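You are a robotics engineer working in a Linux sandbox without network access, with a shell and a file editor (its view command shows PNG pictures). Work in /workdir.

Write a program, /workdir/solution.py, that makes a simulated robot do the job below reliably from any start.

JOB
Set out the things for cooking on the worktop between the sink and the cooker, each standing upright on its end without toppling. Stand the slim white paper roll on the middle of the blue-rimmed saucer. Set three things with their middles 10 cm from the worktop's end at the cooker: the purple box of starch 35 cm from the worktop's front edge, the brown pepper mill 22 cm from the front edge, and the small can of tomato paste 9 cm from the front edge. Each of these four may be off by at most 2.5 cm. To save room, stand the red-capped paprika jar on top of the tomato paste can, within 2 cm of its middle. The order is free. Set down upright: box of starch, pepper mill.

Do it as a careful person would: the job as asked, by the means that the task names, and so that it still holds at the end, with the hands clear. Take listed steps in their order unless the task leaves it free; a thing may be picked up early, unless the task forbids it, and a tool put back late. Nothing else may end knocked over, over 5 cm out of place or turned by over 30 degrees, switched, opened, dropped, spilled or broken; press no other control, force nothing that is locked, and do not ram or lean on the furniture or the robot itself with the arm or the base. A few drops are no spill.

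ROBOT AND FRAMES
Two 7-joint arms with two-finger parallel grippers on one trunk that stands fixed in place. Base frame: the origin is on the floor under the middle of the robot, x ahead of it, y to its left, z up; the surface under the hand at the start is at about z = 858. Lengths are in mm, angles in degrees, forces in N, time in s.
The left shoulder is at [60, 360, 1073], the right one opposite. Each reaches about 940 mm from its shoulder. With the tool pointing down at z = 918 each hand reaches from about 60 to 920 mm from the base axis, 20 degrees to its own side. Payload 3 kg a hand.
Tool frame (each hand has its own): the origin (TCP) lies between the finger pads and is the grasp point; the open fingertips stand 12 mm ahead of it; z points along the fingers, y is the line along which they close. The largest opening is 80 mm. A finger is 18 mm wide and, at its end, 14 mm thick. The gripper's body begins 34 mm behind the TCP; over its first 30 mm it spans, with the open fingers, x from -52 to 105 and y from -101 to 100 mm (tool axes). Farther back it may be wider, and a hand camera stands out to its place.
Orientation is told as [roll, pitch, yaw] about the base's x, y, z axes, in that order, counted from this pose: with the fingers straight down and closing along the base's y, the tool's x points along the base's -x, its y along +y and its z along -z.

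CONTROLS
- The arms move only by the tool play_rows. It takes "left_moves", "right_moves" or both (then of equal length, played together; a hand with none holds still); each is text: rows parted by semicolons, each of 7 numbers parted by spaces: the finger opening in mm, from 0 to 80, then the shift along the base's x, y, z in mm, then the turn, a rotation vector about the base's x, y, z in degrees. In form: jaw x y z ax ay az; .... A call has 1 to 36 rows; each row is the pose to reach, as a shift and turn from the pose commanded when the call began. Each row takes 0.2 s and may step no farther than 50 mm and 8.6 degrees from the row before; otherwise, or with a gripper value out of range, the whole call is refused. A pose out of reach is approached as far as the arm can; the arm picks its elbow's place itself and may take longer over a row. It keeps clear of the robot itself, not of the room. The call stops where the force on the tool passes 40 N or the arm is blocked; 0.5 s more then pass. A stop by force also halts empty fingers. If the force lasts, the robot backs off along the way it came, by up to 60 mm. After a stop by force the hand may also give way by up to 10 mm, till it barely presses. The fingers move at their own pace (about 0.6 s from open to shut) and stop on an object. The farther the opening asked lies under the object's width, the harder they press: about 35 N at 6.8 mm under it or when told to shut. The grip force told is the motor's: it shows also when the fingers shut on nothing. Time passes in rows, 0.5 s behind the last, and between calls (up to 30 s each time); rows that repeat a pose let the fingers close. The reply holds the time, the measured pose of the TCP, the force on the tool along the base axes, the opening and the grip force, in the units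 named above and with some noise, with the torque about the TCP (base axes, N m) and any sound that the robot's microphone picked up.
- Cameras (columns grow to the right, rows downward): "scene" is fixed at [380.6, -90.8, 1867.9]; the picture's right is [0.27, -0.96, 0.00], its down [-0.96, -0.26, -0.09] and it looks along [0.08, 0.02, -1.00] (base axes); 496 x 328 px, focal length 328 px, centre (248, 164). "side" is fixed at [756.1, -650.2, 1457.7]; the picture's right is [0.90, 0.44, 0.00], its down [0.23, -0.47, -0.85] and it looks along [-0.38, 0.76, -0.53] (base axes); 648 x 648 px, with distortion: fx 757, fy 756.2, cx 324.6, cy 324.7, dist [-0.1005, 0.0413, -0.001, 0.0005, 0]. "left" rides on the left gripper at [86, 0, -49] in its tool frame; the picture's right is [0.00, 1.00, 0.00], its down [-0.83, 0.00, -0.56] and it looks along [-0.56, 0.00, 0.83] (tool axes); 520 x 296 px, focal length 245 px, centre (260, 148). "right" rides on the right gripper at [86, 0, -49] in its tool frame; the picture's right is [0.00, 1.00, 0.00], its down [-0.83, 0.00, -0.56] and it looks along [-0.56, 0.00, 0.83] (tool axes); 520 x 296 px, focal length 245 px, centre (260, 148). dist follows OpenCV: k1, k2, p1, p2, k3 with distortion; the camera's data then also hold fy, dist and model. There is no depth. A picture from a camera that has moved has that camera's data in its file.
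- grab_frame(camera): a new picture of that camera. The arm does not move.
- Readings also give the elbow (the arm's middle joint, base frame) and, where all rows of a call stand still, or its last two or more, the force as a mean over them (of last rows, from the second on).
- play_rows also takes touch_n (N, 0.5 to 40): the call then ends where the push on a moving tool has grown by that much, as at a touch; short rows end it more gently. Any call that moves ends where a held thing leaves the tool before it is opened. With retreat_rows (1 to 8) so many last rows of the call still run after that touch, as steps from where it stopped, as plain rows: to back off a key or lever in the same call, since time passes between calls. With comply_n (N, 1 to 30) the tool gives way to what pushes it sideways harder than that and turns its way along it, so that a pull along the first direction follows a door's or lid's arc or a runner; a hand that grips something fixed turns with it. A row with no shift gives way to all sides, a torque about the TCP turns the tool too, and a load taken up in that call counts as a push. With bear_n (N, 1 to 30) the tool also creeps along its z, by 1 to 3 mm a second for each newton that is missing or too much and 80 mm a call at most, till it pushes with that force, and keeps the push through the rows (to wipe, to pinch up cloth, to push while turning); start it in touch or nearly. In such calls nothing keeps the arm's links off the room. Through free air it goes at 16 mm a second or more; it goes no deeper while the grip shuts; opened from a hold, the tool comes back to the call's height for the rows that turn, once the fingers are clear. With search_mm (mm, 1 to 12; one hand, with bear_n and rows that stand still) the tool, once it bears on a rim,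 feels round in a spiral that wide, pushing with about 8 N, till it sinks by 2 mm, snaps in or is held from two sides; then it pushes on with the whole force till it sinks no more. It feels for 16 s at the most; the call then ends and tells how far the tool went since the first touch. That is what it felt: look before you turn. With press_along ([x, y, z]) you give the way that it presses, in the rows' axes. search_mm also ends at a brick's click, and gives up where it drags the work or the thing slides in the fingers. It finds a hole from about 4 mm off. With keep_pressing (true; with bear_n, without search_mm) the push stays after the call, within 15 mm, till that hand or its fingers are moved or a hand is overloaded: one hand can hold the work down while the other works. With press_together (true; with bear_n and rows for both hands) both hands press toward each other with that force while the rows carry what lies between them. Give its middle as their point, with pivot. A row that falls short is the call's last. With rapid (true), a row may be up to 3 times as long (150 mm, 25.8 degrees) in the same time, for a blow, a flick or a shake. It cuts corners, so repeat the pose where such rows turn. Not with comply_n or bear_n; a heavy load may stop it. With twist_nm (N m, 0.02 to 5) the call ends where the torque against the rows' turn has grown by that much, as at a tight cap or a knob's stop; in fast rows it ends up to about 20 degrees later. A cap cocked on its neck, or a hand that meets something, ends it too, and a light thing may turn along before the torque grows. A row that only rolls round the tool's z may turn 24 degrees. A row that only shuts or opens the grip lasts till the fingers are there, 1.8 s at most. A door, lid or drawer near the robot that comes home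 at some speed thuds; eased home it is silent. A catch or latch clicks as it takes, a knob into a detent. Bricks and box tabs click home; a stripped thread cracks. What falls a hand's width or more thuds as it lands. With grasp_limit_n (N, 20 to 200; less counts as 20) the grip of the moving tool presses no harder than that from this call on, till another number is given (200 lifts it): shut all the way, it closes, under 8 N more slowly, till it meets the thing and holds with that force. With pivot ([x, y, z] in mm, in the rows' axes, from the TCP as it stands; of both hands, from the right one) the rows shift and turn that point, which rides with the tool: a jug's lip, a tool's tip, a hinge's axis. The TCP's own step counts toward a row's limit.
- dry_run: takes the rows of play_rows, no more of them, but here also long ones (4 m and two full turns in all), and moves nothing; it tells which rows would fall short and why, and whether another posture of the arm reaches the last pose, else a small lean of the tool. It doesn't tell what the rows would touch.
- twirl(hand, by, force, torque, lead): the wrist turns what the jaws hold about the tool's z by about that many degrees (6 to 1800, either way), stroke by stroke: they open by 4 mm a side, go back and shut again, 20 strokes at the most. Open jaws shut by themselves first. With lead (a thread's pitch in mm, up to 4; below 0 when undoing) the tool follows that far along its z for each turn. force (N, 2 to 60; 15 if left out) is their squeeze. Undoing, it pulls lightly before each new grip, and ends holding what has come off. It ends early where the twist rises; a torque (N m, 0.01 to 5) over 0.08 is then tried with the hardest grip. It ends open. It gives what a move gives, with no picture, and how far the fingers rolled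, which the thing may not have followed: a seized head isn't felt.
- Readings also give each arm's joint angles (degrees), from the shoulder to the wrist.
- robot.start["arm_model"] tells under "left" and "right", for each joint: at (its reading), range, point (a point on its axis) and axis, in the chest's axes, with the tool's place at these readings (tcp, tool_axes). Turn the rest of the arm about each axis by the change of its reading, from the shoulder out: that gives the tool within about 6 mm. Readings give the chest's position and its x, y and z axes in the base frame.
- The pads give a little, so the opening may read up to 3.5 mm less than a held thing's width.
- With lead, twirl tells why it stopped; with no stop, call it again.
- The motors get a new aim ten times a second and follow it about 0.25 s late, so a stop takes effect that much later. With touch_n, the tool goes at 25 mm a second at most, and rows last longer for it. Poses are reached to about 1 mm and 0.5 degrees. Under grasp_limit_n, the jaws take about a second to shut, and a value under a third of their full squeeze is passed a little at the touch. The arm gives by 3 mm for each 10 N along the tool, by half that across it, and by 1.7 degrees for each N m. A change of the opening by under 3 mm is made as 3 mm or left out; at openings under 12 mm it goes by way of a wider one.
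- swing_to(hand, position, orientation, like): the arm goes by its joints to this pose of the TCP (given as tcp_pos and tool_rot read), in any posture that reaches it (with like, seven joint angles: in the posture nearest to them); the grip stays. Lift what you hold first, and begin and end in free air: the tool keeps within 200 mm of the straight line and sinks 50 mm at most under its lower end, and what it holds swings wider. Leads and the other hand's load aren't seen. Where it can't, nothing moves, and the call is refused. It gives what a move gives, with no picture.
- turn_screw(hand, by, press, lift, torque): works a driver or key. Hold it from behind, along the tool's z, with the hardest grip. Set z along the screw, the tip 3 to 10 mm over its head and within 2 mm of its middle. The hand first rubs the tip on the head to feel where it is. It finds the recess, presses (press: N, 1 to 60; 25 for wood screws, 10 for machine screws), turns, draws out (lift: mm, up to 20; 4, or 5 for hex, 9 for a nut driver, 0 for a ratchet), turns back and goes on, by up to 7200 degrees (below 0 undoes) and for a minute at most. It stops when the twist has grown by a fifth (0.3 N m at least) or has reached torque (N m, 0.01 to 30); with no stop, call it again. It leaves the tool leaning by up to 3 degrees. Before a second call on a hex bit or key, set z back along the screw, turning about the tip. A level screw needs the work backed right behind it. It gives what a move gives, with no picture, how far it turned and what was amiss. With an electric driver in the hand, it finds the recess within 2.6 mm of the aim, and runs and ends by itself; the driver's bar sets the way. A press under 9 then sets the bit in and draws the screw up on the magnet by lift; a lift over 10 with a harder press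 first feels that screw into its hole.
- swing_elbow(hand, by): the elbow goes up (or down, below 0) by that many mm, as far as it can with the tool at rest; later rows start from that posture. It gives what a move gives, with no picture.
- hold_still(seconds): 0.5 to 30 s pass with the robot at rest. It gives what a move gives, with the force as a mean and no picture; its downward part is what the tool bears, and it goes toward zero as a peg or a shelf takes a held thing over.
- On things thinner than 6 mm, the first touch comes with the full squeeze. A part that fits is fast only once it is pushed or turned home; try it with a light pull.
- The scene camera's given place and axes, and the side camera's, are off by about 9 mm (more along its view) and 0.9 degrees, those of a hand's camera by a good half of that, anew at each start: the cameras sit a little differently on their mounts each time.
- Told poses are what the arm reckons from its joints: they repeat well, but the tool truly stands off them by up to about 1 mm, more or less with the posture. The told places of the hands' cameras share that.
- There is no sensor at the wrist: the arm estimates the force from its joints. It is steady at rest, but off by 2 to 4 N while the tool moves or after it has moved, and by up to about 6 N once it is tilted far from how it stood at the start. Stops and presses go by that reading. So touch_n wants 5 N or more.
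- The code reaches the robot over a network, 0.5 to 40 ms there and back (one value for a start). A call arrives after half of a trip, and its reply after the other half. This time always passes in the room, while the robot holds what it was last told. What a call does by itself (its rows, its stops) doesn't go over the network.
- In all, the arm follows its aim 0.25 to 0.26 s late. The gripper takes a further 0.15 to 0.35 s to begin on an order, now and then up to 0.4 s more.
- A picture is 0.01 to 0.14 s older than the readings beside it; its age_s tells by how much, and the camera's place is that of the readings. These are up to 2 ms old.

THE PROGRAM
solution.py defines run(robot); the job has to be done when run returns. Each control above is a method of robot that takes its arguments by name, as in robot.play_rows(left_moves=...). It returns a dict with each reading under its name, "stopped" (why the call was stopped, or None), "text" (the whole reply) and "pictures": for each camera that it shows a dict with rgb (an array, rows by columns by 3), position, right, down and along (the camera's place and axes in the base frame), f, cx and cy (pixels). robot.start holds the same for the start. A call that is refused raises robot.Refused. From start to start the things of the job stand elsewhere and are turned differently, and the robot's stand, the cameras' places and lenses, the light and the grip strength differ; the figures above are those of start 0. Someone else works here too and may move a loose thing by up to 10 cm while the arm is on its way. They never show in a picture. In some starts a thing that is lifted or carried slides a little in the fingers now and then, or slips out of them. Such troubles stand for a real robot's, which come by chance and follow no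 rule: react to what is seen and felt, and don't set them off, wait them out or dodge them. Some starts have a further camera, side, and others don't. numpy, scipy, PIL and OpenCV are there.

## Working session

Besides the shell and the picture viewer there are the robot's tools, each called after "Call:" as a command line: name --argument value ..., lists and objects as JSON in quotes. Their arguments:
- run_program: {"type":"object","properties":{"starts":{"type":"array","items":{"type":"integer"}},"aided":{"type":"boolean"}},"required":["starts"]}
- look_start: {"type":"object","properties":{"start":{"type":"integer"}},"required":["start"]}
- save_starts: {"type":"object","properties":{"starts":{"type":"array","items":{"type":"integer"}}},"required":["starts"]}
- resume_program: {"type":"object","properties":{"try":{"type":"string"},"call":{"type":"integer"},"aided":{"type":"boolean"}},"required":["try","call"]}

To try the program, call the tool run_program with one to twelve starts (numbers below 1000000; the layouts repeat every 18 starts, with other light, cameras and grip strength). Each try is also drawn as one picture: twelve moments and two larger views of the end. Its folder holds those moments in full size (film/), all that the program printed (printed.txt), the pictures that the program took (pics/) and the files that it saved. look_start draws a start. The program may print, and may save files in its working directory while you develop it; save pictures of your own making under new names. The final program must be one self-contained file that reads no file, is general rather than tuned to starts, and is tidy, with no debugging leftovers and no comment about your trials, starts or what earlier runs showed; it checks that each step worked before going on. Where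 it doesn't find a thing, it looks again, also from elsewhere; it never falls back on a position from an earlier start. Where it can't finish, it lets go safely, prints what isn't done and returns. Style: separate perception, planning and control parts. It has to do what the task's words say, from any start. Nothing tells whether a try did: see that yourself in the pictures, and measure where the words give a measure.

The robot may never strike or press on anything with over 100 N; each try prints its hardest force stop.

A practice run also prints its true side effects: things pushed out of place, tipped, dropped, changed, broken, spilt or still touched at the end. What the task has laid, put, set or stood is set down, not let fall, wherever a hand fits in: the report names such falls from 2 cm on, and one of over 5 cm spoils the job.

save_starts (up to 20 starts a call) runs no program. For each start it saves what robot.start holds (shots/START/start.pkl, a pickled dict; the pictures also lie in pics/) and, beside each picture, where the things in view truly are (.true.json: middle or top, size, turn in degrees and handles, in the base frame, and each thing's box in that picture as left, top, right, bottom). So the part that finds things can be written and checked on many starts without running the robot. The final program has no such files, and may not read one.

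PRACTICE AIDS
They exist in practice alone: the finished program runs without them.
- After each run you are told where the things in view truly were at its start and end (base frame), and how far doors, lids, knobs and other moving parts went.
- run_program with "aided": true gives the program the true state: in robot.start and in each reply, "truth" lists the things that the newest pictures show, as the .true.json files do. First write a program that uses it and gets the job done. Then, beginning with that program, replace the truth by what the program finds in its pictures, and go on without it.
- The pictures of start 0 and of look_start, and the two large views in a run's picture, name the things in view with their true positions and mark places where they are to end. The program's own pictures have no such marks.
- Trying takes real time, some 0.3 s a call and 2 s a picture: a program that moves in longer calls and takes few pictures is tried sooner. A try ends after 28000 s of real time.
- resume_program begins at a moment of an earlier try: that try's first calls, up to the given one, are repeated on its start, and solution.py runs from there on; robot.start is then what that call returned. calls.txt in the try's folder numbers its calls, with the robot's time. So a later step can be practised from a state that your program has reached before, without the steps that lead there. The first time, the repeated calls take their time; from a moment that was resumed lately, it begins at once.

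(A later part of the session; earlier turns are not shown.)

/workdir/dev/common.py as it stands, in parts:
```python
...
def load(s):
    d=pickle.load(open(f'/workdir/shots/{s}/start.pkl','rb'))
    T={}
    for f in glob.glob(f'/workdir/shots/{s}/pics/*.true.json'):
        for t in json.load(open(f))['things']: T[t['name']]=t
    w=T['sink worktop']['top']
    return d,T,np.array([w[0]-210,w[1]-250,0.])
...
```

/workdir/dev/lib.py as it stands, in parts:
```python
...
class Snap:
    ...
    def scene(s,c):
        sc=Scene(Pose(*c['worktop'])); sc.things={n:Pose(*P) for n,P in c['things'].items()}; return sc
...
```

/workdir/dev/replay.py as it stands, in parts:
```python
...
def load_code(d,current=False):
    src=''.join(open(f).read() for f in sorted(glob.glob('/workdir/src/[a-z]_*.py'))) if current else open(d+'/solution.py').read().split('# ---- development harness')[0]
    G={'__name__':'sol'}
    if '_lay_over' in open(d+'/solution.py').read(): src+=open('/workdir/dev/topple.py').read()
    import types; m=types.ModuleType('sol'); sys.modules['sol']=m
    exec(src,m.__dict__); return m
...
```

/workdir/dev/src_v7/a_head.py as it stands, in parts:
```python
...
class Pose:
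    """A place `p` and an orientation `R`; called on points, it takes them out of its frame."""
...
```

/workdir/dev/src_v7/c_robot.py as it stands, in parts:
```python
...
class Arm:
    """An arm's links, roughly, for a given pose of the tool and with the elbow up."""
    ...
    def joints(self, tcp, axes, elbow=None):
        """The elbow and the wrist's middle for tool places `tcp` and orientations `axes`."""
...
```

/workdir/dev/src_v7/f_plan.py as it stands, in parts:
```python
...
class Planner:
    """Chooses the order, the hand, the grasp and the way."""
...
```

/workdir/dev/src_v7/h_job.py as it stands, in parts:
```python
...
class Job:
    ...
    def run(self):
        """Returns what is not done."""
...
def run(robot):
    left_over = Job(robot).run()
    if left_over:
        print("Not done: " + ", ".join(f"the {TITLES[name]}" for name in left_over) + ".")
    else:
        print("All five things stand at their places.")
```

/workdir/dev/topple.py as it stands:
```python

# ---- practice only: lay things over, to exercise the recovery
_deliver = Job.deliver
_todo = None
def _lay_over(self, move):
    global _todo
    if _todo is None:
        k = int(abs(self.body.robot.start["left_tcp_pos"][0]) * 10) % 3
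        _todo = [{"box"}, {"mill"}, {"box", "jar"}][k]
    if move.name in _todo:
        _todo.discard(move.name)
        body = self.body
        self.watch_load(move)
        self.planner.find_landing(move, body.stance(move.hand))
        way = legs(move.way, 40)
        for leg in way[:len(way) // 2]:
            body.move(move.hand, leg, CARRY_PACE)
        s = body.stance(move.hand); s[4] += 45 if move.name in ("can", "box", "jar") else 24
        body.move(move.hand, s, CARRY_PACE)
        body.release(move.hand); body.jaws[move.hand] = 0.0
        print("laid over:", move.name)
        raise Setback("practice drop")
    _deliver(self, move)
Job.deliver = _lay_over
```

Call:
run_program --starts '[200,201,202,203,204,205,206,207,208,209,210,211]' --aided false

```text
start 200: the program ran to its end; ended at 358 s after 263 calls; force stops 0; side effects: none; picture: runs/010_start200/film.png
truly, at the start (base frame, mm): paper towel roll middle [777.0, -33.0, 975.0], turned -113.0 degrees; saucer middle [527.0, 130.0, 879.0], turned 173.0 degrees; box of starch middle [680.0, 90.0, 933.0], turned 180.0 degrees; sink worktop top [600.0, -20.0, 868.0], turned 180.0 degrees; pepper mill middle [638.0, 303.0, 958.0], turned 49.0 degrees; tin middle [557.0, -74.0, 903.0], turned 40.0 degrees; spice jar middle [682.0, -26.0, 915.0], turned 34.0 degrees; colander middle [924.0, 361.0, 1177.0], turned 176.0 degrees; turner middle [949.0, 100.0, 1204.0], turned 0.0 degrees; mixer tap spout middle [857.0, 510.0, 1052.0], turned to 0.0 degrees (shut -60.0, open 60.0); dish rag middle [822.0, 196.0, 880.0], its own corners [[839.0, 198.0, 870.0], [913.0, 101.0, 869.0], [717.0, 110.0, 901.0], [753.0, 288.0, 870.0]], 51% lying open; burner cap middle [513.0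, -413.0, 876.0], turned -90.0 degrees; pan grate middle [633.0, -413.0, 874.0], turned -90.0 degrees; masher middle [949.0, -195.0, 1216.0], turned 0.0 degrees; skimmer middle [949.0, -100.0, 1206.0], turned 180.0 degrees; cold tap middle [899.0, 445.0, 936.0], turned to 0.0 degrees (shut 0.0, open 120.0)
truly, at the end (base frame, mm): paper towel roll middle [529.0, 128.0, 983.0], turned -113.0 degrees; saucer middle [527.0, 130.0, 879.0], turned 173.0 degrees; box of starch middle [741.0, -168.0, 933.0], turned -150.0 degrees; sink worktop top [600.0, -20.0, 868.0], turned 180.0 degrees; pepper mill middle [612.0, -170.0, 958.0], turned 49.0 degrees; tin middle [482.0, -171.0, 903.0], turned 40.0 degrees; spice jar middle [482.0, -170.0, 985.0], turned 34.0 degrees; burner cap middle [513.0, -413.0, 876.0], turned -90.0 degrees; pan grate middle [633.0, -413.0, 874.0], turned -90.0 degrees
truly, parts that move: mixer tap spout turns from -60 (shut) to 60 (open) degrees: 0 at the start, 0 to 0 on the way, 0 at the end; cold tap turns from 0 (shut) to 120 (open) degrees: 0 at the start, 0 to 0 on the way, 0 at the end; gas cooker ignition button slides from 0 (shut) to 3 (open) mm: -0 at the start, -0 to -0 on the way, -0 at the end; cutlery chest top drawer slides from 0 (shut) to 366 (open) mm: 0 at the start, 0 to 0 on the way, 0 at the end; gas cooker timer turns from 0 (shut) to 240 (open) degrees: 0 at the start, 0 to 0 on the way, 0 at the end; gas cooker oven knob turns from 0 (shut) to 270 (open) degrees: 0 at the start, 0 to 0 on the way, 0 at the end; gas cooker front left knob turns from 0 (shut) to 160 (open) degrees: 0 at the start, 0 to 0 on the way, 0 at the end; gas cooker back left knob turns from 0 (shut) to 160 (open) degrees: 0 at the start,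 0 to 0 on the way, 0 at the end
All five things stand at their places.

start 201: the program ran to its end; ended at 334 s after 289 calls; force stops 0; side effects: none; picture: runs/010_start201/film.png
truly, at the start (base frame, mm): paper towel roll middle [675.0, -160.0, 975.0], turned 168.0 degrees; saucer middle [386.0, 156.0, 879.0], turned 108.0 degrees; box of starch middle [580.0, 90.0, 933.0], turned 180.0 degrees; sink worktop top [500.0, -20.0, 868.0], turned 180.0 degrees; pepper mill middle [563.0, 246.0, 958.0], turned -64.0 degrees; tin middle [581.0, -57.0, 903.0], turned 106.0 degrees; spice jar middle [333.0, 15.0, 915.0], turned -36.0 degrees; turner middle [849.0, 100.0, 1204.0], turned 0.0 degrees; colander middle [824.0, 361.0, 1177.0], turned 176.0 degrees; ladle middle [854.0, -5.0, 1210.0], turned 180.0 degrees; dish rag middle [722.0, 196.0, 880.0], its own corners [[739.0, 198.0, 870.0], [813.0, 102.0, 869.0], [617.0, 110.0, 901.0], [653.0, 288.0, 870.0]], 51% lying open; masher middle [849.0, -195.0, 1216.0], turned 0.0 degrees; skimmer middle [849.0, -100.0, 1206.0], turned 180.0 degrees; pan grate middle [533.0, -413.0, 874.0], turned -90.0 degrees; mixer tap spout middle [757.0, 510.0, 1052.0], turned to 0.0 degrees (shut -60.0, open 60.0); burner cap middle [413.0, -413.0, 876.0], turned -90.0 degrees
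truly, at the end (base frame, mm): paper towel roll middle [385.0, 156.0, 983.0], turned -177.0 degrees; saucer middle [386.0, 156.0, 879.0], turned 108.0 degrees; box of starch middle [639.0, -171.0, 933.0], turned -135.0 degrees; sink worktop top [500.0, -20.0, 868.0], turned 180.0 degrees; pepper mill middle [510.0, -172.0, 958.0], turned -64.0 degrees; tin middle [380.0, -172.0, 903.0], turned 111.0 degrees; spice jar middle [380.0, -172.0, 985.0], turned -36.0 degrees; burner cap middle [413.0, -413.0, 876.0], turned -90.0 degrees; pan grate middle [533.0, -413.0, 874.0], turned -90.0 degrees
truly, parts that move: mixer tap spout turns from -60 (shut) to 60 (open) degrees: 0 at the start, 0 to 0 on the way, 0 at the end; gas cooker hob cover turns from 0 (shut) to 92 (open) degrees: 91 at the start, 91 to 91 on the way, 91 at the end; gas cooker ignition button slides from 0 (shut) to 3 (open) mm: -0 at the start, -0 to -0 on the way, -0 at the end; cutlery chest top drawer slides from 0 (shut) to 366 (open) mm: 0 at the start, 0 to 0 on the way, 0 at the end; gas cooker timer turns from 0 (shut) to 240 (open) degrees: 0 at the start, 0 to 0 on the way, 0 at the end; gas cooker oven knob turns from 0 (shut) to 270 (open) degrees: 0 at the start, 0 to 0 on the way, 0 at the end; gas cooker front left knob turns from 0 (shut) to 160 (open) degrees: 0 at the start, 0 to 0 on the way, 0 at the end; gas cooker back left knob turns from 0 (shut) to 160 (open) degrees: 0 at the start, 0 to 0 on the way, 0 at the end
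Setback with the tomato paste can: stopped in row 5 (left hand): the held thing left the tool.
All five things stand at their places.

start 202: the program ran to its end; ended at 346 s after 264 calls; force stops 0; side effects: none; picture: runs/010_start202/film.png
truly, at the start (base frame, mm): paper towel roll middle [756.0, 65.0, 975.0], turned 134.0 degrees; saucer middle [498.0, 240.0, 879.0], turned -137.0 degrees; box of starch middle [680.0, 140.0, 933.0], turned 180.0 degrees; sink worktop top [600.0, 30.0, 868.0], turned 180.0 degrees; pepper mill middle [665.0, 349.0, 958.0], turned 117.0 degrees; tin middle [436.0, 32.0, 903.0], turned -59.0 degrees; spice jar middle [642.0, 20.0, 915.0], turned -34.0 degrees; burner cap middle [513.0, -363.0, 876.0], turned -90.0 degrees; pan grate middle [633.0, -363.0, 874.0], turned -90.0 degrees; dish rag middle [822.0, 246.0, 880.0], its own corners [[839.0, 248.0, 870.0], [913.0, 151.0, 869.0], [717.0, 160.0, 901.0], [753.0, 338.0, 870.0]], 51% lying open; skimmer middle [949.0, -50.0, 1206.0], turned 180.0 degrees
truly, at the end (base frame, mm): paper towel roll middle [498.0, 241.0, 983.0], turned 135.0 degrees; saucer middle [498.0, 240.0, 879.0], turned -137.0 degrees; box of starch middle [740.0, -117.0, 933.0], turned 180.0 degrees; sink worktop top [600.0, 30.0, 868.0], turned 180.0 degrees; pepper mill middle [610.0, -120.0, 958.0], turned 102.0 degrees; tin middle [479.0, -119.0, 903.0], turned -59.0 degrees; spice jar middle [480.0, -119.0, 985.0], turned -20.0 degrees; burner cap middle [513.0, -363.0, 876.0], turned -90.0 degrees; pan grate middle [633.0, -363.0, 874.0], turned -90.0 degrees
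truly, parts that move: gas cooker ignition button slides from 0 (shut) to 3 (open) mm: -0 at the start, -0 to -0 on the way, -0 at the end; gas cooker timer turns from 0 (shut) to 240 (open) degrees: 0 at the start, 0 to 0 on the way, 0 at the end; cutlery chest top drawer slides from 0 (shut) to 366 (open) mm: 0 at the start, 0 to 0 on the way, 0 at the end; gas cooker oven knob turns from 0 (shut) to 270 (open) degrees: 0 at the start, 0 to 0 on the way, 0 at the end; gas cooker front left knob turns from 0 (shut) to 160 (open) degrees: 0 at the start, 0 to 0 on the way, 0 at the end; cold tap turns from 0 (shut) to 120 (open) degrees: 0 at the start, 0 to 0 on the way, 0 at the end; gas cooker hob cover turns from 0 (shut) to 92 (open) degrees: 91 at the start, 91 to 91 on the way, 91 at the end; mixer tap spout turns from -60 (shut) to 60 (open) degrees: 0 at the start, 0 to 0 on the way, 0 at the end
All five things stand at their places.

start 203: the program ran to its end; ended at 365 s after 262 calls; force stops 0; side effects: none; picture: runs/010_start203/film.png
truly, at the start (base frame, mm): paper towel roll middle [723.0, -215.0, 975.0], turned 20.0 degrees; saucer middle [518.0, 197.0, 879.0], turned -21.0 degrees; box of starch middle [680.0, 90.0, 933.0], turned 180.0 degrees; sink worktop top [600.0, -20.0, 868.0], turned 180.0 degrees; pepper mill middle [673.0, 281.0, 958.0], turned -173.0 degrees; tin middle [448.0, 12.0, 903.0], turned -119.0 degrees; spice jar middle [597.0, 11.0, 915.0], turned 122.0 degrees; burner cap middle [513.0, -413.0, 876.0], turned -90.0 degrees; pan grate middle [633.0, -413.0, 874.0], turned -90.0 degrees; oven mitt middle [947.0, 184.0, 1237.0], turned 34.0 degrees; turner middle [949.0, 100.0, 1204.0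], turned 0.0 degrees; colander middle [924.0, 361.0, 1177.0], turned 176.0 degrees; burner cap middle [753.0, -413.0, 876.0], turned -90.0 degrees; gas cooker timer middle [352.0, -348.0, 762.0], turned to 0.0 degrees (shut 0.0, open 240.0); dish rag middle [822.0, 196.0, 880.0], its own corners [[839.0, 198.0, 870.0], [913.0, 101.0, 869.0], [717.0, 110.0, 901.0], [753.0, 288.0, 870.0]], 51% lying open; ladle middle [954.0, -5.0, 1210.0], turned 180.0 degrees
truly, at the end (base frame, mm): paper towel roll middle [519.0, 196.0, 983.0], turned 20.0 degrees; saucer middle [518.0, 197.0, 879.0], turned -21.0 degrees; box of starch middle [741.0, -170.0, 933.0], turned -135.0 degrees; sink worktop top [600.0, -20.0, 868.0], turned 180.0 degrees; pepper mill middle [611.0, -171.0, 958.0], turned -173.0 degrees; tin middle [481.0, -170.0, 903.0], turned -119.0 degrees; spice jar middle [482.0, -169.0, 985.0], turned 122.0 degrees; burner cap middle [513.0, -413.0, 876.0], turned -90.0 degrees; pan grate middle [633.0, -413.0, 874.0], turned -90.0 degrees
truly, parts that move: gas cooker timer turns from 0 (shut) to 240 (open) degrees: 0 at the start, 0 to 0 on the way, 0 at the end; gas cooker oven knob turns from 0 (shut) to 270 (open) degrees: 0 at the start, 0 to 0 on the way, 0 at the end; gas cooker front left knob turns from 0 (shut) to 160 (open) degrees: 0 at the start, 0 to 0 on the way, 0 at the end; cutlery chest top drawer slides from 0 (shut) to 366 (open) mm: 0 at the start, 0 to 0 on the way, 0 at the end; gas cooker back left knob turns from 0 (shut) to 160 (open) degrees: 0 at the start, 0 to 0 on the way, 0 at the end; mixer tap spout turns from -60 (shut) to 60 (open) degrees: 0 at the start, 0 to 0 on the way, 0 at the end; cold tap turns from 0 (shut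) to 120 (open) degrees: 0 at the start, 0 to 0 on the way, 0 at the end; hot tap turns from 0 (shut) to 120 (open) degrees: -0 at the start, -0 to -0 on the way, -0 at the end
All five things stand at their places.

start 204: the program did not end by itself; ended at 56 s after 30 calls; force stops 0; side effects: none; picture: runs/010_start204/film.png
truly, at the start (base frame, mm): paper towel roll middle [553.0, -140.0, 975.0], turned 48.0 degrees; saucer middle [449.0, 187.0, 879.0], turned 173.0 degrees; box of starch middle [630.0, 90.0, 933.0], turned 180.0 degrees; sink worktop top [550.0, -20.0, 868.0], turned -180.0 degrees; pepper mill middle [600.0, 161.0, 958.0], turned 31.0 degrees; tin middle [590.0, -28.0, 903.0], turned 120.0 degrees; spice jar middle [390.0, 49.0, 915.0], turned 17.0 degrees; masher middle [899.0, -195.0, 1216.0], turned 0.0 degrees; gas cooker hob cover middle [873.0, -533.0, 1168.0], turned to 91.0 degrees (shut 0.0, open 92.0); pan grate middle [583.0, -413.0, 874.0], turned -90.0 degrees; skimmer middle [899.0, -100.0, 1206.0], turned -180.0 degrees; burner cap middle [703.0, -413.0, 876.0], turned -90.0 degrees; kettle lid middle [703.0, -653.0, 1037.0], turned 80.0 degrees; colander middle [874.0, 362.0, 1177.0], turned 176.0 degrees; burner cap middle [463.0, -413.0, 876.0], turned -90.0 degrees; turner middle [899.0, 100.0, 1204.0], turned 0.0 degrees
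truly, at the end (base frame, mm): paper towel roll middle [553.0, -140.0, 975.0], turned 48.0 degrees; saucer middle [449.0, 187.0, 879.0], turned 173.0 degrees; box of starch middle [630.0, 90.0, 933.0], turned 180.0 degrees; sink worktop top [550.0, -20.0, 868.0], turned -180.0 degrees; pepper mill middle [600.0, 161.0, 958.0], turned 31.0 degrees; tin middle [590.0, -28.0, 903.0], turned 120.0 degrees; spice jar middle [390.0, 49.0, 915.0], turned 17.0 degrees; burner cap middle [463.0, -413.0, 876.0], turned -90.0 degrees; pan grate middle [583.0, -413.0, 874.0], turned -90.0 degrees
truly, parts that move: gas cooker hob cover turns from 0 (shut) to 92 (open) degrees: 91 at the start, 91 to 91 on the way, 91 at the end; gas cooker ignition button slides from 0 (shut) to 3 (open) mm: -0 at the start, -0 to -0 on the way, -0 at the end

start 205: the program ran to its end; ended at 337 s after 248 calls; force stops 0; side effects: none; picture: runs/010_start205/film.png
truly, at the start (base frame, mm): paper towel roll middle [677.0, -106.0, 975.0], turned 53.0 degrees; saucer middle [535.0, 177.0, 879.0], turned -1.0 degrees; box of starch middle [680.0, 90.0, 933.0], turned 180.0 degrees; sink worktop top [600.0, -20.0, 868.0], turned 180.0 degrees; pepper mill middle [659.0, 206.0, 958.0], turned -59.0 degrees; tin middle [447.0, -20.0, 903.0], turned -136.0 degrees; spice jar middle [630.0, -3.0, 915.0], turned -143.0 degrees; burner cap middle [513.0, -413.0, 876.0], turned -90.0 degrees; pan grate middle [633.0, -413.0, 874.0], turned -90.0 degrees; dish rag middle [822.0, 196.0, 880.0], its own corners [[839.0, 198.0, 870.0], [913.0, 101.0, 869.0], [717.0, 110.0, 901.0], [753.0, 288.0, 870.0]], 51% lying open
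truly, at the end (base frame, mm): paper towel roll middle [536.0, 172.0, 983.0], turned 53.0 degrees; saucer middle [535.0, 177.0, 879.0], turned -1.0 degrees; box of starch middle [740.0, -170.0, 933.0], turned -135.0 degrees; sink worktop top [600.0, -20.0, 868.0], turned 180.0 degrees; pepper mill middle [611.0, -169.0, 958.0], turned -44.0 degrees; tin middle [480.0, -171.0, 903.0], turned -136.0 degrees; spice jar middle [481.0, -171.0, 985.0], turned -143.0 degrees; burner cap middle [513.0, -413.0, 876.0], turned -90.0 degrees
truly, parts that move: gas cooker timer turns from 0 (shut) to 240 (open) degrees: 0 at the start, 0 to 0 on the way, 0 at the end; gas cooker oven knob turns from 0 (shut) to 270 (open) degrees: 0 at the start, 0 to 0 on the way, 0 at the end; cutlery chest top drawer slides from 0 (shut) to 366 (open) mm: 0 at the start, 0 to 0 on the way, 0 at the end; gas cooker front left knob turns from 0 (shut) to 160 (open) degrees: 0 at the start, 0 to 0 on the way, 0 at the end; gas cooker back left knob turns from 0 (shut) to 160 (open) degrees: 0 at the start, 0 to 0 on the way, 0 at the end; mixer tap spout turns from -60 (shut) to 60 (open) degrees: 0 at the start, 0 to 0 on the way, 0 at the end; cold tap turns from 0 (shut) to 120 (open) degrees: 0 at the start, 0 to 0 on the way, 0 at the end; gas cooker hob cover turns from 0 (shut) to 92 (open) degrees: 91 at the start, 91 to 91 on the way, 91 at the end
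All five things stand at their places.

start 206: the program ran to its end; ended at 345 s after 306 calls; force stops 0; side effects: none; picture: runs/010_start206/film.png
truly, at the start (base frame, mm): paper towel roll middle [680.0, -41.0, 975.0], turned 147.0 degrees; saucer middle [440.0, 136.0, 879.0], turned -22.0 degrees; box of starch middle [630.0, 90.0, 933.0], turned 180.0 degrees; sink worktop top [550.0, -20.0, 868.0], turned 180.0 degrees; pepper mill middle [607.0, 265.0, 958.0], turned -2.0 degrees; tin middle [432.0, -43.0, 903.0], turned -2.0 degrees; spice jar middle [601.0, -90.0, 915.0], turned -99.0 degrees; pan grate middle [583.0, -413.0, 874.0], turned -90.0 degrees; burner cap middle [463.0, -413.0, 876.0], turned -90.0 degrees; masher middle [899.0, -195.0, 1216.0], turned 0.0 degrees; burner cap middle [703.0, -413.0, 876.0], turned -90.0 degrees; skimmer middle [899.0, -100.0, 1206.0], turned 180.0 degrees; gas cooker hob cover middle [873.0, -533.0, 1168.0], turned to 91.0 degrees (shut 0.0, open 92.0); gas cooker ignition button middle [315.0, -343.0, 813.0], slid to -0.0 (shut 0.0, open 3.0); ladle middle [904.0, -5.0, 1210.0], turned 180.0 degrees; oven mitt middle [897.0, 184.0, 1237.0], turned 34.0 degrees
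truly, at the end (base frame, mm): paper towel roll middle [441.0, 133.0, 983.0], turned 147.0 degrees; saucer middle [440.0, 136.0, 879.0], turned -22.0 degrees; box of starch middle [690.0, -169.0, 933.0], turned 179.0 degrees; sink worktop top [550.0, -20.0, 868.0], turned 180.0 degrees; pepper mill middle [561.0, -171.0, 958.0], turned -17.0 degrees; tin middle [431.0, -170.0, 903.0], turned -46.0 degrees; spice jar middle [430.0, -169.0, 985.0], turned -85.0 degrees; burner cap middle [463.0, -413.0, 876.0], turned -90.0 degrees; pan grate middle [583.0, -413.0, 874.0], turned -90.0 degrees
truly, parts that move: gas cooker hob cover turns from 0 (shut) to 92 (open) degrees: 91 at the start, 91 to 91 on the way, 91 at the end; gas cooker ignition button slides from 0 (shut) to 3 (open) mm: -0 at the start, -0 to -0 on the way, -0 at the end; gas cooker oven light button slides from 0 (shut) to 3 (open) mm: -0 at the start, -0 to -0 on the way, -0 at the end; gas cooker timer turns from 0 (shut) to 240 (open) degrees: 0 at the start, 0 to 0 on the way, 0 at the end; mixer tap spout turns from -60 (shut) to 60 (open) degrees: 0 at the start, 0 to 0 on the way, 0 at the end; cutlery chest top drawer slides from 0 (shut) to 366 (open) mm: 0 at the start, 0 to 0 on the way, 0 at the end; cold tap turns from 0 (shut) to 120 (open) degrees: 0 at the start, 0 to 0 on the way, 0 at the end; gas cooker oven knob turns from 0 (shut) to 270 (open) degrees: 0 at the start, 0 to 0 on the way, 0 at the end
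Setback with the tomato paste can: something is not where it was.
All five things stand at their places.

start 207: the program ran to its end; ended at 409 s after 286 calls; force stops 0; side effects: none; picture: runs/010_start207/film.png
truly, at the start (base frame, mm): paper towel roll middle [652.0, -39.0, 975.0], turned 126.0 degrees; saucer middle [495.0, 237.0, 879.0], turned 14.0 degrees; box of starch middle [680.0, 140.0, 933.0], turned 180.0 degrees; sink worktop top [600.0, 30.0, 868.0], turned 180.0 degrees; pepper mill middle [645.0, 267.0, 958.0], turned 1.0 degrees; tin middle [444.0, -45.0, 903.0], turned -177.0 degrees; spice jar middle [602.0, 40.0, 915.0], turned -95.0 degrees; pan grate middle [633.0, -363.0, 874.0], turned -90.0 degrees; oven mitt middle [947.0, 234.0, 1237.0], turned 34.0 degrees; burner cap middle [513.0, -363.0, 876.0], turned -90.0 degrees; turner middle [949.0, 150.0, 1204.0], turned 0.0 degrees; colander middle [924.0, 411.0, 1177.0], turned 176.0 degrees; burner cap middle [753.0, -363.0, 876.0], turned -90.0 degrees; dish rag middle [822.0, 246.0, 880.0], its own corners [[839.0, 248.0, 870.0], [913.0, 151.0, 869.0], [717.0, 160.0, 901.0], [753.0, 338.0, 870.0]], 51% lying open; gas cooker ignition button middle [365.0, -293.0, 813.0], slid to -0.0 (shut 0.0, open 3.0); masher middle [949.0, -145.0, 1216.0], turned 0.0 degrees
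truly, at the end (base frame, mm): paper towel roll middle [494.0, 234.0, 983.0], turned 126.0 degrees; saucer middle [495.0, 237.0, 879.0], turned 14.0 degrees; box of starch middle [739.0, -120.0, 933.0], turned -135.0 degrees; sink worktop top [600.0, 30.0, 868.0], turned 180.0 degrees; pepper mill middle [609.0, -120.0, 958.0], turned 2.0 degrees; tin middle [480.0, -121.0, 903.0], turned -176.0 degrees; spice jar middle [479.0, -121.0, 985.0], turned -95.0 degrees; burner cap middle [513.0, -363.0, 876.0], turned -90.0 degrees; cooker hood fan slider middle [498.0, -323.0, 1705.0], slid to 0.0 (shut 0.0, open 69.0); pan grate middle [633.0, -363.0, 874.0], turned -90.0 degrees
truly, parts that move: gas cooker ignition button slides from 0 (shut) to 3 (open) mm: -0 at the start, -0 to -0 on the way, -0 at the end; gas cooker hob cover turns from 0 (shut) to 92 (open) degrees: 91 at the start, 91 to 91 on the way, 91 at the end; gas cooker timer turns from 0 (shut) to 240 (open) degrees: 0 at the start, 0 to 0 on the way, 0 at the end; cooker hood fan slider slides from 0 (shut) to 69 (open) mm: 0 at the start, 0 to 0 on the way, 0 at the end; gas cooker oven knob turns from 0 (shut) to 270 (open) degrees: 0 at the start, 0 to 0 on the way, 0 at the end; cutlery chest top drawer slides from 0 (shut) to 366 (open) mm: 0 at the start, 0 to 0 on the way, 0 at the end; gas cooker front left knob turns from 0 (shut) to 160 (open) degrees: 0 at the start, 0 to 0 on the way, 0 at the end; gas cooker back left knob turns from 0 (shut) to 160 (open) degrees: 0 at the start, 0 to 0 on the way, 0 at the end
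Setback with the tomato paste can: something is not where it was.
All five things stand at their places.

start 208: the program ran to its end; ended at 360 s after 254 calls; force stops 0; side effects: none; picture: runs/010_start208/film.png
truly, at the start (base frame, mm): paper towel roll middle [641.0, -100.0, 975.0], turned 71.0 degrees; saucer middle [403.0, 171.0, 879.0], turned 96.0 degrees; box of starch middle [580.0, 90.0, 933.0], turned 180.0 degrees; sink worktop top [500.0, -20.0, 868.0], turned 180.0 degrees; pepper mill middle [553.0, 273.0, 958.0], turned 116.0 degrees; tin middle [324.0, -95.0, 903.0], turned -166.0 degrees; spice jar middle [426.0, 46.0, 915.0], turned -177.0 degrees; oven mitt middle [847.0, 184.0, 1237.0], turned 34.0 degrees; turner middle [849.0, 100.0, 1204.0], turned 0.0 degrees; colander middle [824.0, 361.0, 1177.0], turned 176.0 degrees; ladle middle [854.0, -5.0, 1210.0], turned 180.0 degrees; dish rag middle [722.0, 196.0, 880.0], its own corners [[739.0, 198.0, 870.0], [813.0, 102.0, 869.0], [617.0, 110.0, 901.0], [653.0, 288.0, 870.0]], 51% lying open; masher middle [849.0, -195.0, 1216.0], turned 0.0 degrees; skimmer middle [849.0, -100.0, 1206.0], turned 180.0 degrees; burner cap middle [413.0, -413.0, 876.0], turned -90.0 degrees; pan grate middle [533.0, -413.0, 874.0], turned -90.0 degrees
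truly, at the end (base frame, mm): paper towel roll middle [400.0, 173.0, 983.0], turned 86.0 degrees; saucer middle [403.0, 171.0, 879.0], turned 96.0 degrees; box of starch middle [640.0, -173.0, 933.0], turned 180.0 degrees; sink worktop top [500.0, -20.0, 868.0], turned 180.0 degrees; pepper mill middle [511.0, -175.0, 958.0], turned 116.0 degrees; tin middle [380.0, -175.0, 903.0], turned -165.0 degrees; spice jar middle [381.0, -175.0, 985.0], turned 153.0 degrees; burner cap middle [413.0, -413.0, 876.0], turned -90.0 degrees; pan grate middle [533.0, -413.0, 874.0], turned -90.0 degrees
truly, parts that move: gas cooker ignition button slides from 0 (shut) to 3 (open) mm: -0 at the start, -0 to -0 on the way, -0 at the end; cutlery chest top drawer slides from 0 (shut) to 366 (open) mm: 0 at the start, 0 to 0 on the way, 0 at the end; gas cooker timer turns from 0 (shut) to 240 (open) degrees: 0 at the start, 0 to 0 on the way, 0 at the end; gas cooker oven light button slides from 0 (shut) to 3 (open) mm: -0 at the start, -0 to -0 on the way, -0 at the end; gas cooker oven knob turns from 0 (shut) to 270 (open) degrees: 0 at the start, 0 to 0 on the way, 0 at the end; gas cooker front left knob turns from 0 (shut) to 160 (open) degrees: 0 at the start, 0 to 0 on the way, 0 at the end; gas cooker back left knob turns from 0 (shut) to 160 (open) degrees: 0 at the start, 0 to 0 on the way, 0 at the end; cold tap turns from 0 (shut) to 120 (open) degrees: 0 at the start, 0 to 0 on the way, 0 at the end
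All five things stand at their places.

start 209: the program ran to its end; ended at 361 s after 265 calls; force stops 0; side effects: none; picture: runs/010_start209/film.png
truly, at the start (base frame, mm): paper towel roll middle [710.0, -168.0, 975.0], turned 72.0 degrees; saucer middle [501.0, 111.0, 879.0], turned 87.0 degrees; box of starch middle [630.0, 90.0, 933.0], turned 180.0 degrees; sink worktop top [550.0, -20.0, 868.0], turned -180.0 degrees; pepper mill middle [623.0, 264.0, 958.0], turned -173.0 degrees; tin middle [374.0, -60.0, 903.0], turned -107.0 degrees; spice jar middle [703.0, 4.0, 915.0], turned -116.0 degrees; masher middle [899.0, -195.0, 1216.0], turned 0.0 degrees; pan grate middle [583.0, -413.0, 874.0], turned -90.0 degrees; burner cap middle [463.0, -413.0, 876.0], turned -90.0 degrees; gas cooker hob cover middle [873.0, -533.0, 1168.0], turned to 91.0 degrees (shut 0.0, open 92.0); skimmer middle [899.0, -100.0, 1206.0], turned -180.0 degrees; burner cap middle [703.0, -413.0, 876.0], turned -90.0 degrees; kettle lid middle [703.0, -653.0, 1037.0], turned 80.0 degrees
truly, at the end (base frame, mm): paper towel roll middle [501.0, 114.0, 983.0], turned 72.0 degrees; saucer middle [501.0, 111.0, 879.0], turned 87.0 degrees; box of starch middle [691.0, -169.0, 933.0], turned 74.0 degrees; sink worktop top [550.0, -20.0, 868.0], turned -180.0 degrees; pepper mill middle [562.0, -171.0, 958.0], turned 172.0 degrees; tin middle [432.0, -172.0, 903.0], turned -107.0 degrees; spice jar middle [434.0, -173.0, 985.0], turned -117.0 degrees; burner cap middle [463.0, -413.0, 876.0], turned -90.0 degrees; pan grate middle [583.0, -413.0, 874.0], turned -90.0 degrees
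truly, parts that move: gas cooker hob cover turns from 0 (shut) to 92 (open) degrees: 91 at the start, 91 to 91 on the way, 91 at the end; gas cooker ignition button slides from 0 (shut) to 3 (open) mm: -0 at the start, -0 to -0 on the way, -0 at the end; cutlery chest top drawer slides from 0 (shut) to 366 (open) mm: 0 at the start, 0 to 0 on the way, 0 at the end; cold tap turns from 0 (shut) to 120 (open) degrees: 0 at the start, 0 to 0 on the way, 0 at the end; gas cooker timer turns from 0 (shut) to 240 (open) degrees: 0 at the start, 0 to 0 on the way, 0 at the end; gas cooker oven light button slides from 0 (shut) to 3 (open) mm: -0 at the start, -0 to -0 on the way, -0 at the end; gas cooker oven knob turns from 0 (shut) to 270 (open) degrees: 0 at the start, 0 to 0 on the way, 0 at the end; gas cooker front left knob turns from 0 (shut) to 160 (open) degrees: 0 at the start, 0 to 0 on the way, 0 at the end
All five things stand at their places.

start 210: the program ran to its end; ended at 400 s after 301 calls; force stops 0; side effects: none; picture: runs/010_start210/film.png
truly, at the start (base frame, mm): paper towel roll middle [675.0, -95.0, 975.0], turned -70.0 degrees; saucer middle [485.0, 173.0, 879.0], turned 128.0 degrees; box of starch middle [680.0, 90.0, 933.0], turned 180.0 degrees; sink worktop top [600.0, -20.0, 868.0], turned 180.0 degrees; pepper mill middle [661.0, 245.0, 958.0], turned 113.0 degrees; tin middle [454.0, -3.0, 903.0], turned -15.0 degrees; spice jar middle [582.0, -93.0, 915.0], turned 171.0 degrees; burner cap middle [513.0, -413.0, 876.0], turned -90.0 degrees; dish rag middle [822.0, 196.0, 880.0], its own corners [[839.0, 198.0, 870.0], [913.0, 101.0, 869.0], [717.0, 110.0, 901.0], [753.0, 288.0, 870.0]], 51%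 lying open; turner middle [949.0, 100.0, 1204.0], turned 0.0 degrees; pan grate middle [633.0, -413.0, 874.0], turned -90.0 degrees; ladle middle [954.0, -5.0, 1210.0], turned 180.0 degrees; gas cooker ignition button middle [365.0, -343.0, 813.0], slid to -0.0 (shut 0.0, open 3.0); burner cap middle [753.0, -413.0, 876.0], turned -90.0 degrees; mixer tap spout middle [857.0, 510.0, 1052.0], turned to 0.0 degrees (shut -60.0, open 60.0); skimmer middle [949.0, -100.0, 1206.0], turned 180.0 degrees
truly, at the end (base frame, mm): paper towel roll middle [484.0, 169.0, 983.0], turned -68.0 degrees; saucer middle [485.0, 173.0, 879.0], turned 128.0 degrees; box of starch middle [739.0, -167.0, 933.0], turned 180.0 degrees; sink worktop top [600.0, -20.0, 868.0], turned 180.0 degrees; pepper mill middle [612.0, -170.0, 958.0], turned 117.0 degrees; tin middle [480.0, -169.0, 903.0], turned -15.0 degrees; spice jar middle [480.0, -167.0, 985.0], turned 110.0 degrees; burner cap middle [513.0, -413.0, 876.0], turned -90.0 degrees; pan grate middle [633.0, -413.0, 874.0], turned -90.0 degrees
truly, parts that move: gas cooker ignition button slides from 0 (shut) to 3 (open) mm: -0 at the start, -0 to -0 on the way, -0 at the end; mixer tap spout turns from -60 (shut) to 60 (open) degrees: 0 at the start, 0 to 0 on the way, 0 at the end; gas cooker timer turns from 0 (shut) to 240 (open) degrees: 0 at the start, 0 to 0 on the way, 0 at the end; cutlery chest top drawer slides from 0 (shut) to 366 (open) mm: 0 at the start, 0 to 0 on the way, 0 at the end; cold tap turns from 0 (shut) to 120 (open) degrees: 0 at the start, 0 to 0 on the way, 0 at the end; gas cooker hob cover turns from 0 (shut) to 92 (open) degrees: 91 at the start, 91 to 91 on the way, 91 at the end; gas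 cooker oven knob turns from 0 (shut) to 270 (open) degrees: 0 at the start, 0 to 0 on the way, 0 at the end; gas cooker front left knob turns from 0 (shut) to 160 (open) degrees: 0 at the start, 0 to 0 on the way, 0 at the end
Setback with the paprika jar: stopped in row 11 (right hand): the held thing left the tool.
All five things stand at their places.

start 211: the program ran to its end; ended at 336 s after 255 calls; force stops 0; side effects: none; picture: runs/010_start211/film.png
truly, at the start (base frame, mm): paper towel roll middle [569.0, -164.0, 975.0], turned 98.0 degrees; saucer middle [375.0, 70.0, 879.0], turned 98.0 degrees; box of starch middle [580.0, 40.0, 933.0], turned 180.0 degrees; sink worktop top [500.0, -70.0, 868.0], turned -180.0 degrees; pepper mill middle [569.0, 113.0, 958.0], turned 156.0 degrees; tin middle [337.0, -99.0, 903.0], turned 155.0 degrees; spice jar middle [466.0, -73.0, 915.0], turned 159.0 degrees; pan grate middle [533.0, -463.0, 874.0], turned -90.0 degrees; burner cap middle [413.0, -463.0, 876.0], turned -90.0 degrees; burner cap middle [653.0, -463.0, 876.0], turned -90.0 degrees; masher middle [849.0, -245.0, 1216.0], turned 0.0 degrees; kettle lid middle [653.0, -703.0, 1037.0], turned 80.0 degrees; gas cooker hob cover middle [823.0, -583.0, 1168.0], turned to 91.0 degrees (shut 0.0, open 92.0); turner middle [849.0, 50.0, 1204.0], turned 0.0 degrees; kettle middle [656.0, -685.0, 1009.0], turned 80.0 degrees; colander middle [824.0, 312.0, 1177.0], turned 176.0 degrees
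truly, at the end (base frame, mm): paper towel roll middle [374.0, 73.0, 983.0], turned 99.0 degrees; saucer middle [375.0, 70.0, 879.0], turned 98.0 degrees; box of starch middle [639.0, -221.0, 933.0], turned -135.0 degrees; sink worktop top [500.0, -70.0, 868.0], turned -180.0 degrees; pepper mill middle [511.0, -221.0, 958.0], turned -174.0 degrees; tin middle [381.0, -221.0, 903.0], turned 154.0 degrees; spice jar middle [381.0, -222.0, 985.0], turned 160.0 degrees; burner cap middle [413.0, -463.0, 876.0], turned -90.0 degrees; pan grate middle [533.0, -463.0, 874.0], turned -90.0 degrees
truly, parts that move: gas cooker hob cover turns from 0 (shut) to 92 (open) degrees: 91 at the start, 91 to 91 on the way, 91 at the end; gas cooker timer turns from 0 (shut) to 240 (open) degrees: 0 at the start, 0 to 0 on the way, 0 at the end; gas cooker ignition button slides from 0 (shut) to 3 (open) mm: -0 at the start, -0 to -0 on the way, -0 at the end; cutlery chest top drawer slides from 0 (shut) to 366 (open) mm: 0 at the start, 0 to 0 on the way, 0 at the end; gas cooker oven light button slides from 0 (shut) to 3 (open) mm: -0 at the start, -0 to -0 on the way, -0 at the end; gas cooker oven knob turns from 0 (shut) to 270 (open) degrees: 0 at the start, 0 to 0 on the way, 0 at the end; gas cooker front left knob turns from 0 (shut) to 160 (open) degrees: 0 at the start, 0 to 0 on the way, 0 at the end; mixer tap spout turns from -60 (shut) to 60 (open) degrees: 0 at the start, 0 to 0 on the way, 0 at the end
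All five things stand at their places.
```

```bash
cd /workdir/runs/010_start204; ls . pics film; cat printed.txt; cut -c1-170 calls.txt | tail -15
```

```text
.:
calls.txt
film
film.png
pics
printed.txt
solution.py

film:
00_0s.png
01_6s.png
02_12s.png
03_12s.png
04_17s.png
05_25s.png
06_31s.png
07_38s.png
08_44s.png
09_44s.png
10_56s.png
11_56s.png

pics:
000_left.json
000_left.png
000_right.json
000_right.png
000_scene.json
000_scene.png
000_side.json
000_side.png
006_left.json
006_left.png
007_right.json
007_right.png
013_left.json
013_left.png
015_left.json
015_left.png
018_left.json
018_left.png
020_left.json
020_left.png
024_right.json
024_right.png
027_right.json
027_right.png
029_right.json
029_right.png
032_right.json
032_right.png
034_left.json
034_left.png
035_right.json
035_right.png
036_left.json
036_left.png
038_right.json
038_right.png
16 27.5 s grab_frame
17 31.3 s play_rows
18 34.0 s play_rows
19 34.1 s grab_frame
20 37.9 s play_rows
21 37.9 s grab_frame
22 41.8 s play_rows
23 41.8 s grab_frame
24 44.4 s play_rows
25 44.5 s grab_frame
26 48.3 s play_rows
27 48.3 s grab_frame
28 48.4 s grab_frame
29 56.2 s grab_frame
30 56.3 s grab_frame
```

View /workdir/runs/010_start204/film.png

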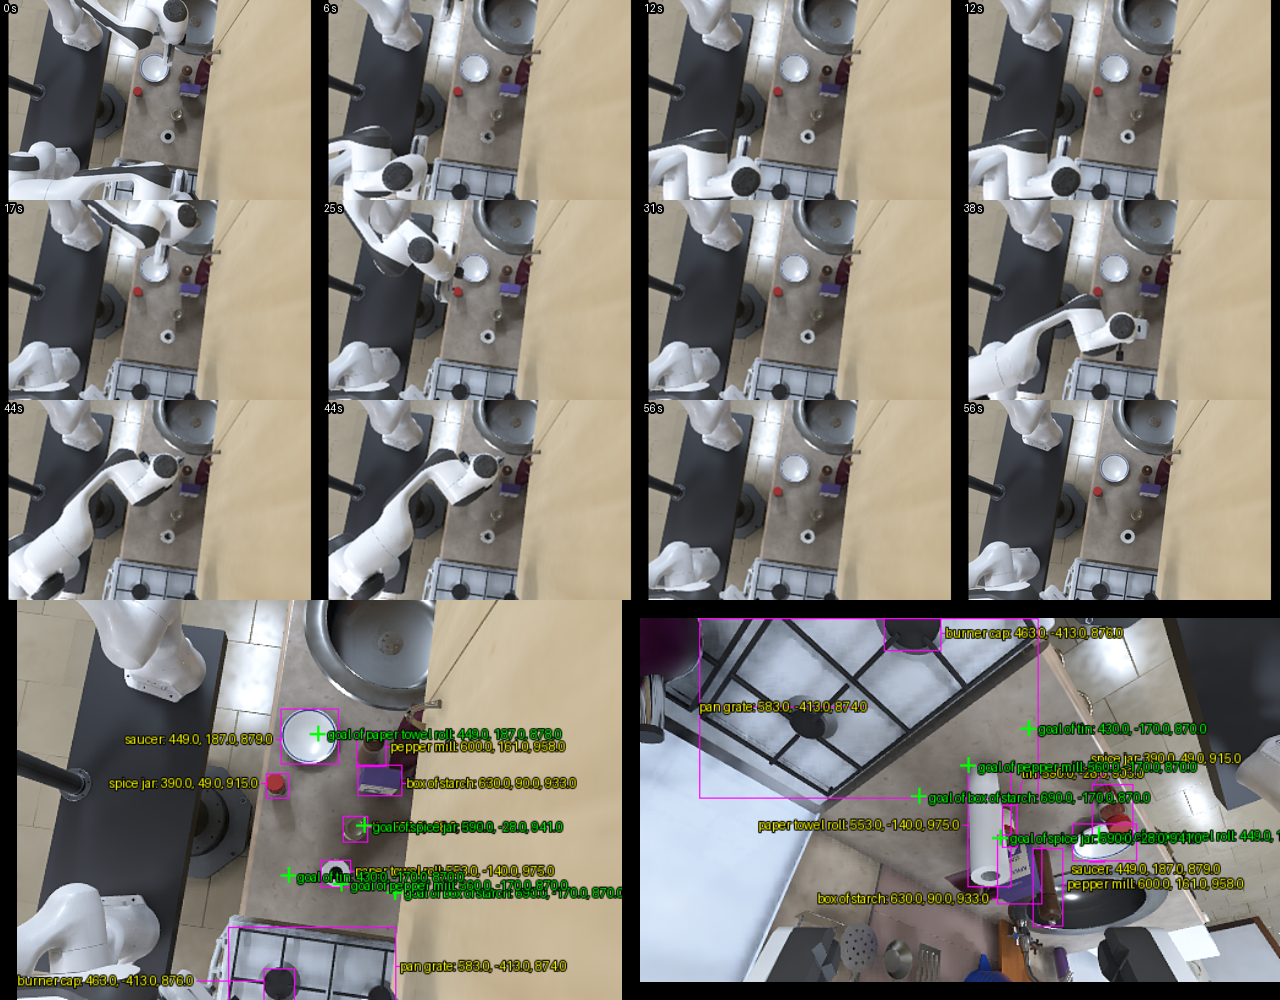

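Call:
save_starts --starts '[204]'

```text
shots/204: start.pkl, pics/000_scene.true.json, pics/000_right.true.json, pics/000_left.true.json, pics/000_side.true.json
```

```bash
cd /workdir/runs/010_start204; cat pics/036_left.json; echo; cat calls.txt | head -16; ls -la . ../010_start203 ../010_start205 | cut -c24-; for d in ../010*; do echo $d $(stat -c %y $d/film.png | cut -c12-19) $(stat -c %y $d/pics/000_left.png | cut -c12-19); done; cat /workdir/dev/t5.py; free -m
```

```text
{"position": [325.6, 521.9, 1309.7], "right": [0.7541, 0.6567, -0.0049], "down": [0.4564, -0.5185, 0.723], "along": [0.4723, -0.5475, -0.6907], "f": 244.9, "cx": 260.0, "cy": 148.0, "age_s": 0.025}
1 2.3 s play_rows
2 4.9 s play_rows
3 6.4 s play_rows
4 8.2 s play_rows
5 8.2 s grab_frame
6 8.3 s grab_frame
7 11.5 s play_rows
8 14.2 s play_rows
9 17.0 s play_rows
10 17.0 s grab_frame
11 20.9 s play_rows
12 20.9 s grab_frame
13 24.7 s play_rows
14 24.8 s grab_frame
15 27.4 s play_rows
16 27.5 s grab_frame


nt    4096 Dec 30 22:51 .
nt    4096 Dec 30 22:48 ..
nt     599 Jan  1  1970 calls.txt
nt    4096 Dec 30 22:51 film
nt 1372651 Jan  1  1970 film.png
nt    4096 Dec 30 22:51 pics
nt       0 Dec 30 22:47 printed.txt
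nt   85486 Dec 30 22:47 solution.py



nt    4096 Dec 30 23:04 .
nt    4096 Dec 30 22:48 ..
nt    5737 Jan  1  1970 calls.txt
nt    4096 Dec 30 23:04 film
nt 1531499 Jan  1  1970 film.png
nt   12288 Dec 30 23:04 pics
nt      39 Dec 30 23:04 printed.txt
nt   85486 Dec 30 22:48 solution.py



nt    4096 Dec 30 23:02 .
nt    4096 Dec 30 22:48 ..
nt    5414 Jan  1  1970 calls.txt
nt    4096 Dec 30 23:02 film
nt 1435912 Jan  1  1970 film.png
nt   12288 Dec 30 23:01 pics
nt      39 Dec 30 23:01 printed.txt
nt   85486 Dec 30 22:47 solution.py
../010_start200 00:00:00 00:00:00
../010_start201 00:00:00 00:00:00
../010_start202 00:00:00 00:00:00
../010_start203 00:00:00 00:00:00
../010_start204 00:00:00 00:00:00
../010_start205 00:00:00 00:00:00
../010_start206 00:00:00 00:00:00
../010_start207 00:00:00 00:00:00
../010_start208 00:00:00 00:00:00
../010_start209 00:00:00 00:00:00
../010_start210 00:00:00 00:00:00
../010_start211 00:00:00 00:00:00
from lib import *
import time,sys
np.set_printoptions(precision=0,suppress=True,linewidth=200)
def setup(s):
    d,T,o=load(s)
    sc=Scene(Pose(o+[0,0,868]));sc.things={n:Pose([*T[NAMES[n]]['centre'][:2],868],turn([0,0,T[NAMES[n]]['yaw']])) for n in SHAPES}
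    sc.cloth=sc.worktop(grid(np.arange(340,510,15),np.arange(385,560,15),[15]))
    arms={h:Arm(d['arm_model'][h],Pose(d['chest position'])) for h in HANDS}
    return sc,Planner(sc,arms)
def simulate(sc,pl):
    out=[];t0=time.time()
    for k in range(12):
        names=unfinished(sc)
        if not names: break
        m=pl.next_move(names)
        if m is None: out.append('STUCK '+str(names));break
        r=pl.carry_route(m,raised(m.pick,pl.lift(m.name,sc.things[m.name].p)),sc.others(m.name));c=r.safe_corners()
        f=pl.free_route(m.hand,own_stance(sc.worktop,m.hand,REST),pl.hover(m.name,sc.things[m.name],m.pick)).safe_corners()
        out.append(f"{m.name}{'' if m.final else '(park)'} {m.hand[0]} y{m.pick[3]:.0f}>{m.yaw:.0f} l{m.pick[4]:.0f}{'' if abs(m.place[4]-m.pick[4])<1 else '>%.0f'%m.place[4]} c{m.cost:.0f} h{(c[:,2].max()-m.place[2]+m.foot[2]-868):.0f} r{r.room(dense(c)).min():.0f}{' NOFREE' if f is None else ''}")
        P=tool_pose(m.place)@m.grip
        sc.settle(m.name,P)
    return ' | '.join(out)+f' {time.time()-t0:.0f}s'
if __name__=='__main__':
  for s in map(int,sys.argv[1:]): print(s,simulate(*setup(s)),flush=True)
               total        used        free      shared  buff/cache   available
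Mem:            3984         389        3545          13         284        3595
Swap:              0           0           0
```

```bash
cd /workdir/dev; cat > fake.py <<'E'
"""Replay the survey of a clean run from its pictures, with ideal moves."""
import sys,pickle,glob,json,time,resource,faulthandler
import numpy as np,cv2
from PIL import Image
from scipy.spatial.transform import Rotation as Rot
from replay import load_code
class Stop(Exception): pass
class Fake:
    class Refused(Exception): pass
    def __init__(s,d,start,S):
        s.start=pickle.load(open(f'/workdir/shots/{start}/start.pkl','rb')); s.state=dict(s.start); s.S=S
        s.pics=[p for p in sorted(glob.glob(d+'/pics/*.png')) if not p.split('/')[-1].startswith('000')]
        s.arms={h:S.Arm(s.start['arm_model'][h],S.Pose(s.start['chest position'])) for h in S.HANDS}
    def play_rows(s,**kw):
        h=[k for k in kw if k.endswith('_moves')][0][:-6]; r=np.array(kw[h+'_moves'].split(';')[-1].split(),float)
        st=s.state=dict(s.state); st[h+'_tcp_pos']=np.array(st[h+'_tcp_pos'])+r[1:4]
        R=Rot.from_rotvec(r[4:],degrees=True)*Rot.from_euler('xyz',st[h+'_tool_rot'],degrees=True)
        st[h+'_tool_rot']=R.as_euler('xyz',degrees=True); st['stopped']=None
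        st[h+'_elbow']=s.arms[h].joints(st[h+'_tcp_pos'],R.as_matrix()@s.S.FINGERS_DOWN)[0]
        return st
    def dry_run(s,**kw): raise Stop
    def grab_frame(s,camera):
        if not s.pics: raise Stop
        p=s.pics.pop(0); assert camera in p,(camera,p)
        return {'pictures':{camera:{**json.load(open(p[:-3]+'json')),'rgb':np.array(Image.open(p).convert('RGB'))}}}
if __name__=='__main__':
    d=sys.argv[1]; S=load_code(d,'cur' in sys.argv); R=Fake(d,d.split('start')[-1],S)
    resource.setrlimit(resource.RLIMIT_AS,(3*2**30,)*2); faulthandler.dump_traceback_later(120,exit=True)
    nm=S.Planner.next_move
    def next_move(self,names):
        print('rss before',resource.getrusage(0).ru_maxrss/1e3,'cpu',time.process_time(),self.scene.worktop.p,{n:p.p for n,p in self.scene.things.items()},flush=True)
        pickle.dump((self.scene.worktop.p,self.scene.worktop.R,{n:(p.p,p.R) for n,p in self.scene.things.items()},self.scene.cloth),open('f204.pkl','wb'))
        m=nm(self,names); print(m.name,m.hand,m.pick,m.foot,'rss',resource.getrusage(0).ru_maxrss/1e3,'cpu',time.process_time()); return m
    S.Planner.next_move=next_move
    try: S.run(R)
    except Stop: print('reached the next call; pics left',len(R.pics))
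E
OMP_NUM_THREADS=1 python fake.py ../runs/010_start204
```

```text
rss before 475.192 cpu 8.268267205 [ 339.  -270.9  867.8] {'saucer': array([448.8, 187.1, 867.8]), 'box': array([630.1,  90.8, 867.8]), 'jar': array([389.6,  49.1, 867.8]), 'can': array([589.6, -27.7, 867.8]), 'mill': array([600.1, 162.3, 867.8]), 'roll': array([ 553.1, -139.9,  867.8])}
roll right [ 553.1 -139.9 1056.8   15.     0. ] [448.8 187.1 875.8] rss 475.192 cpu 12.940144527
reached the next call; pics left 0
```

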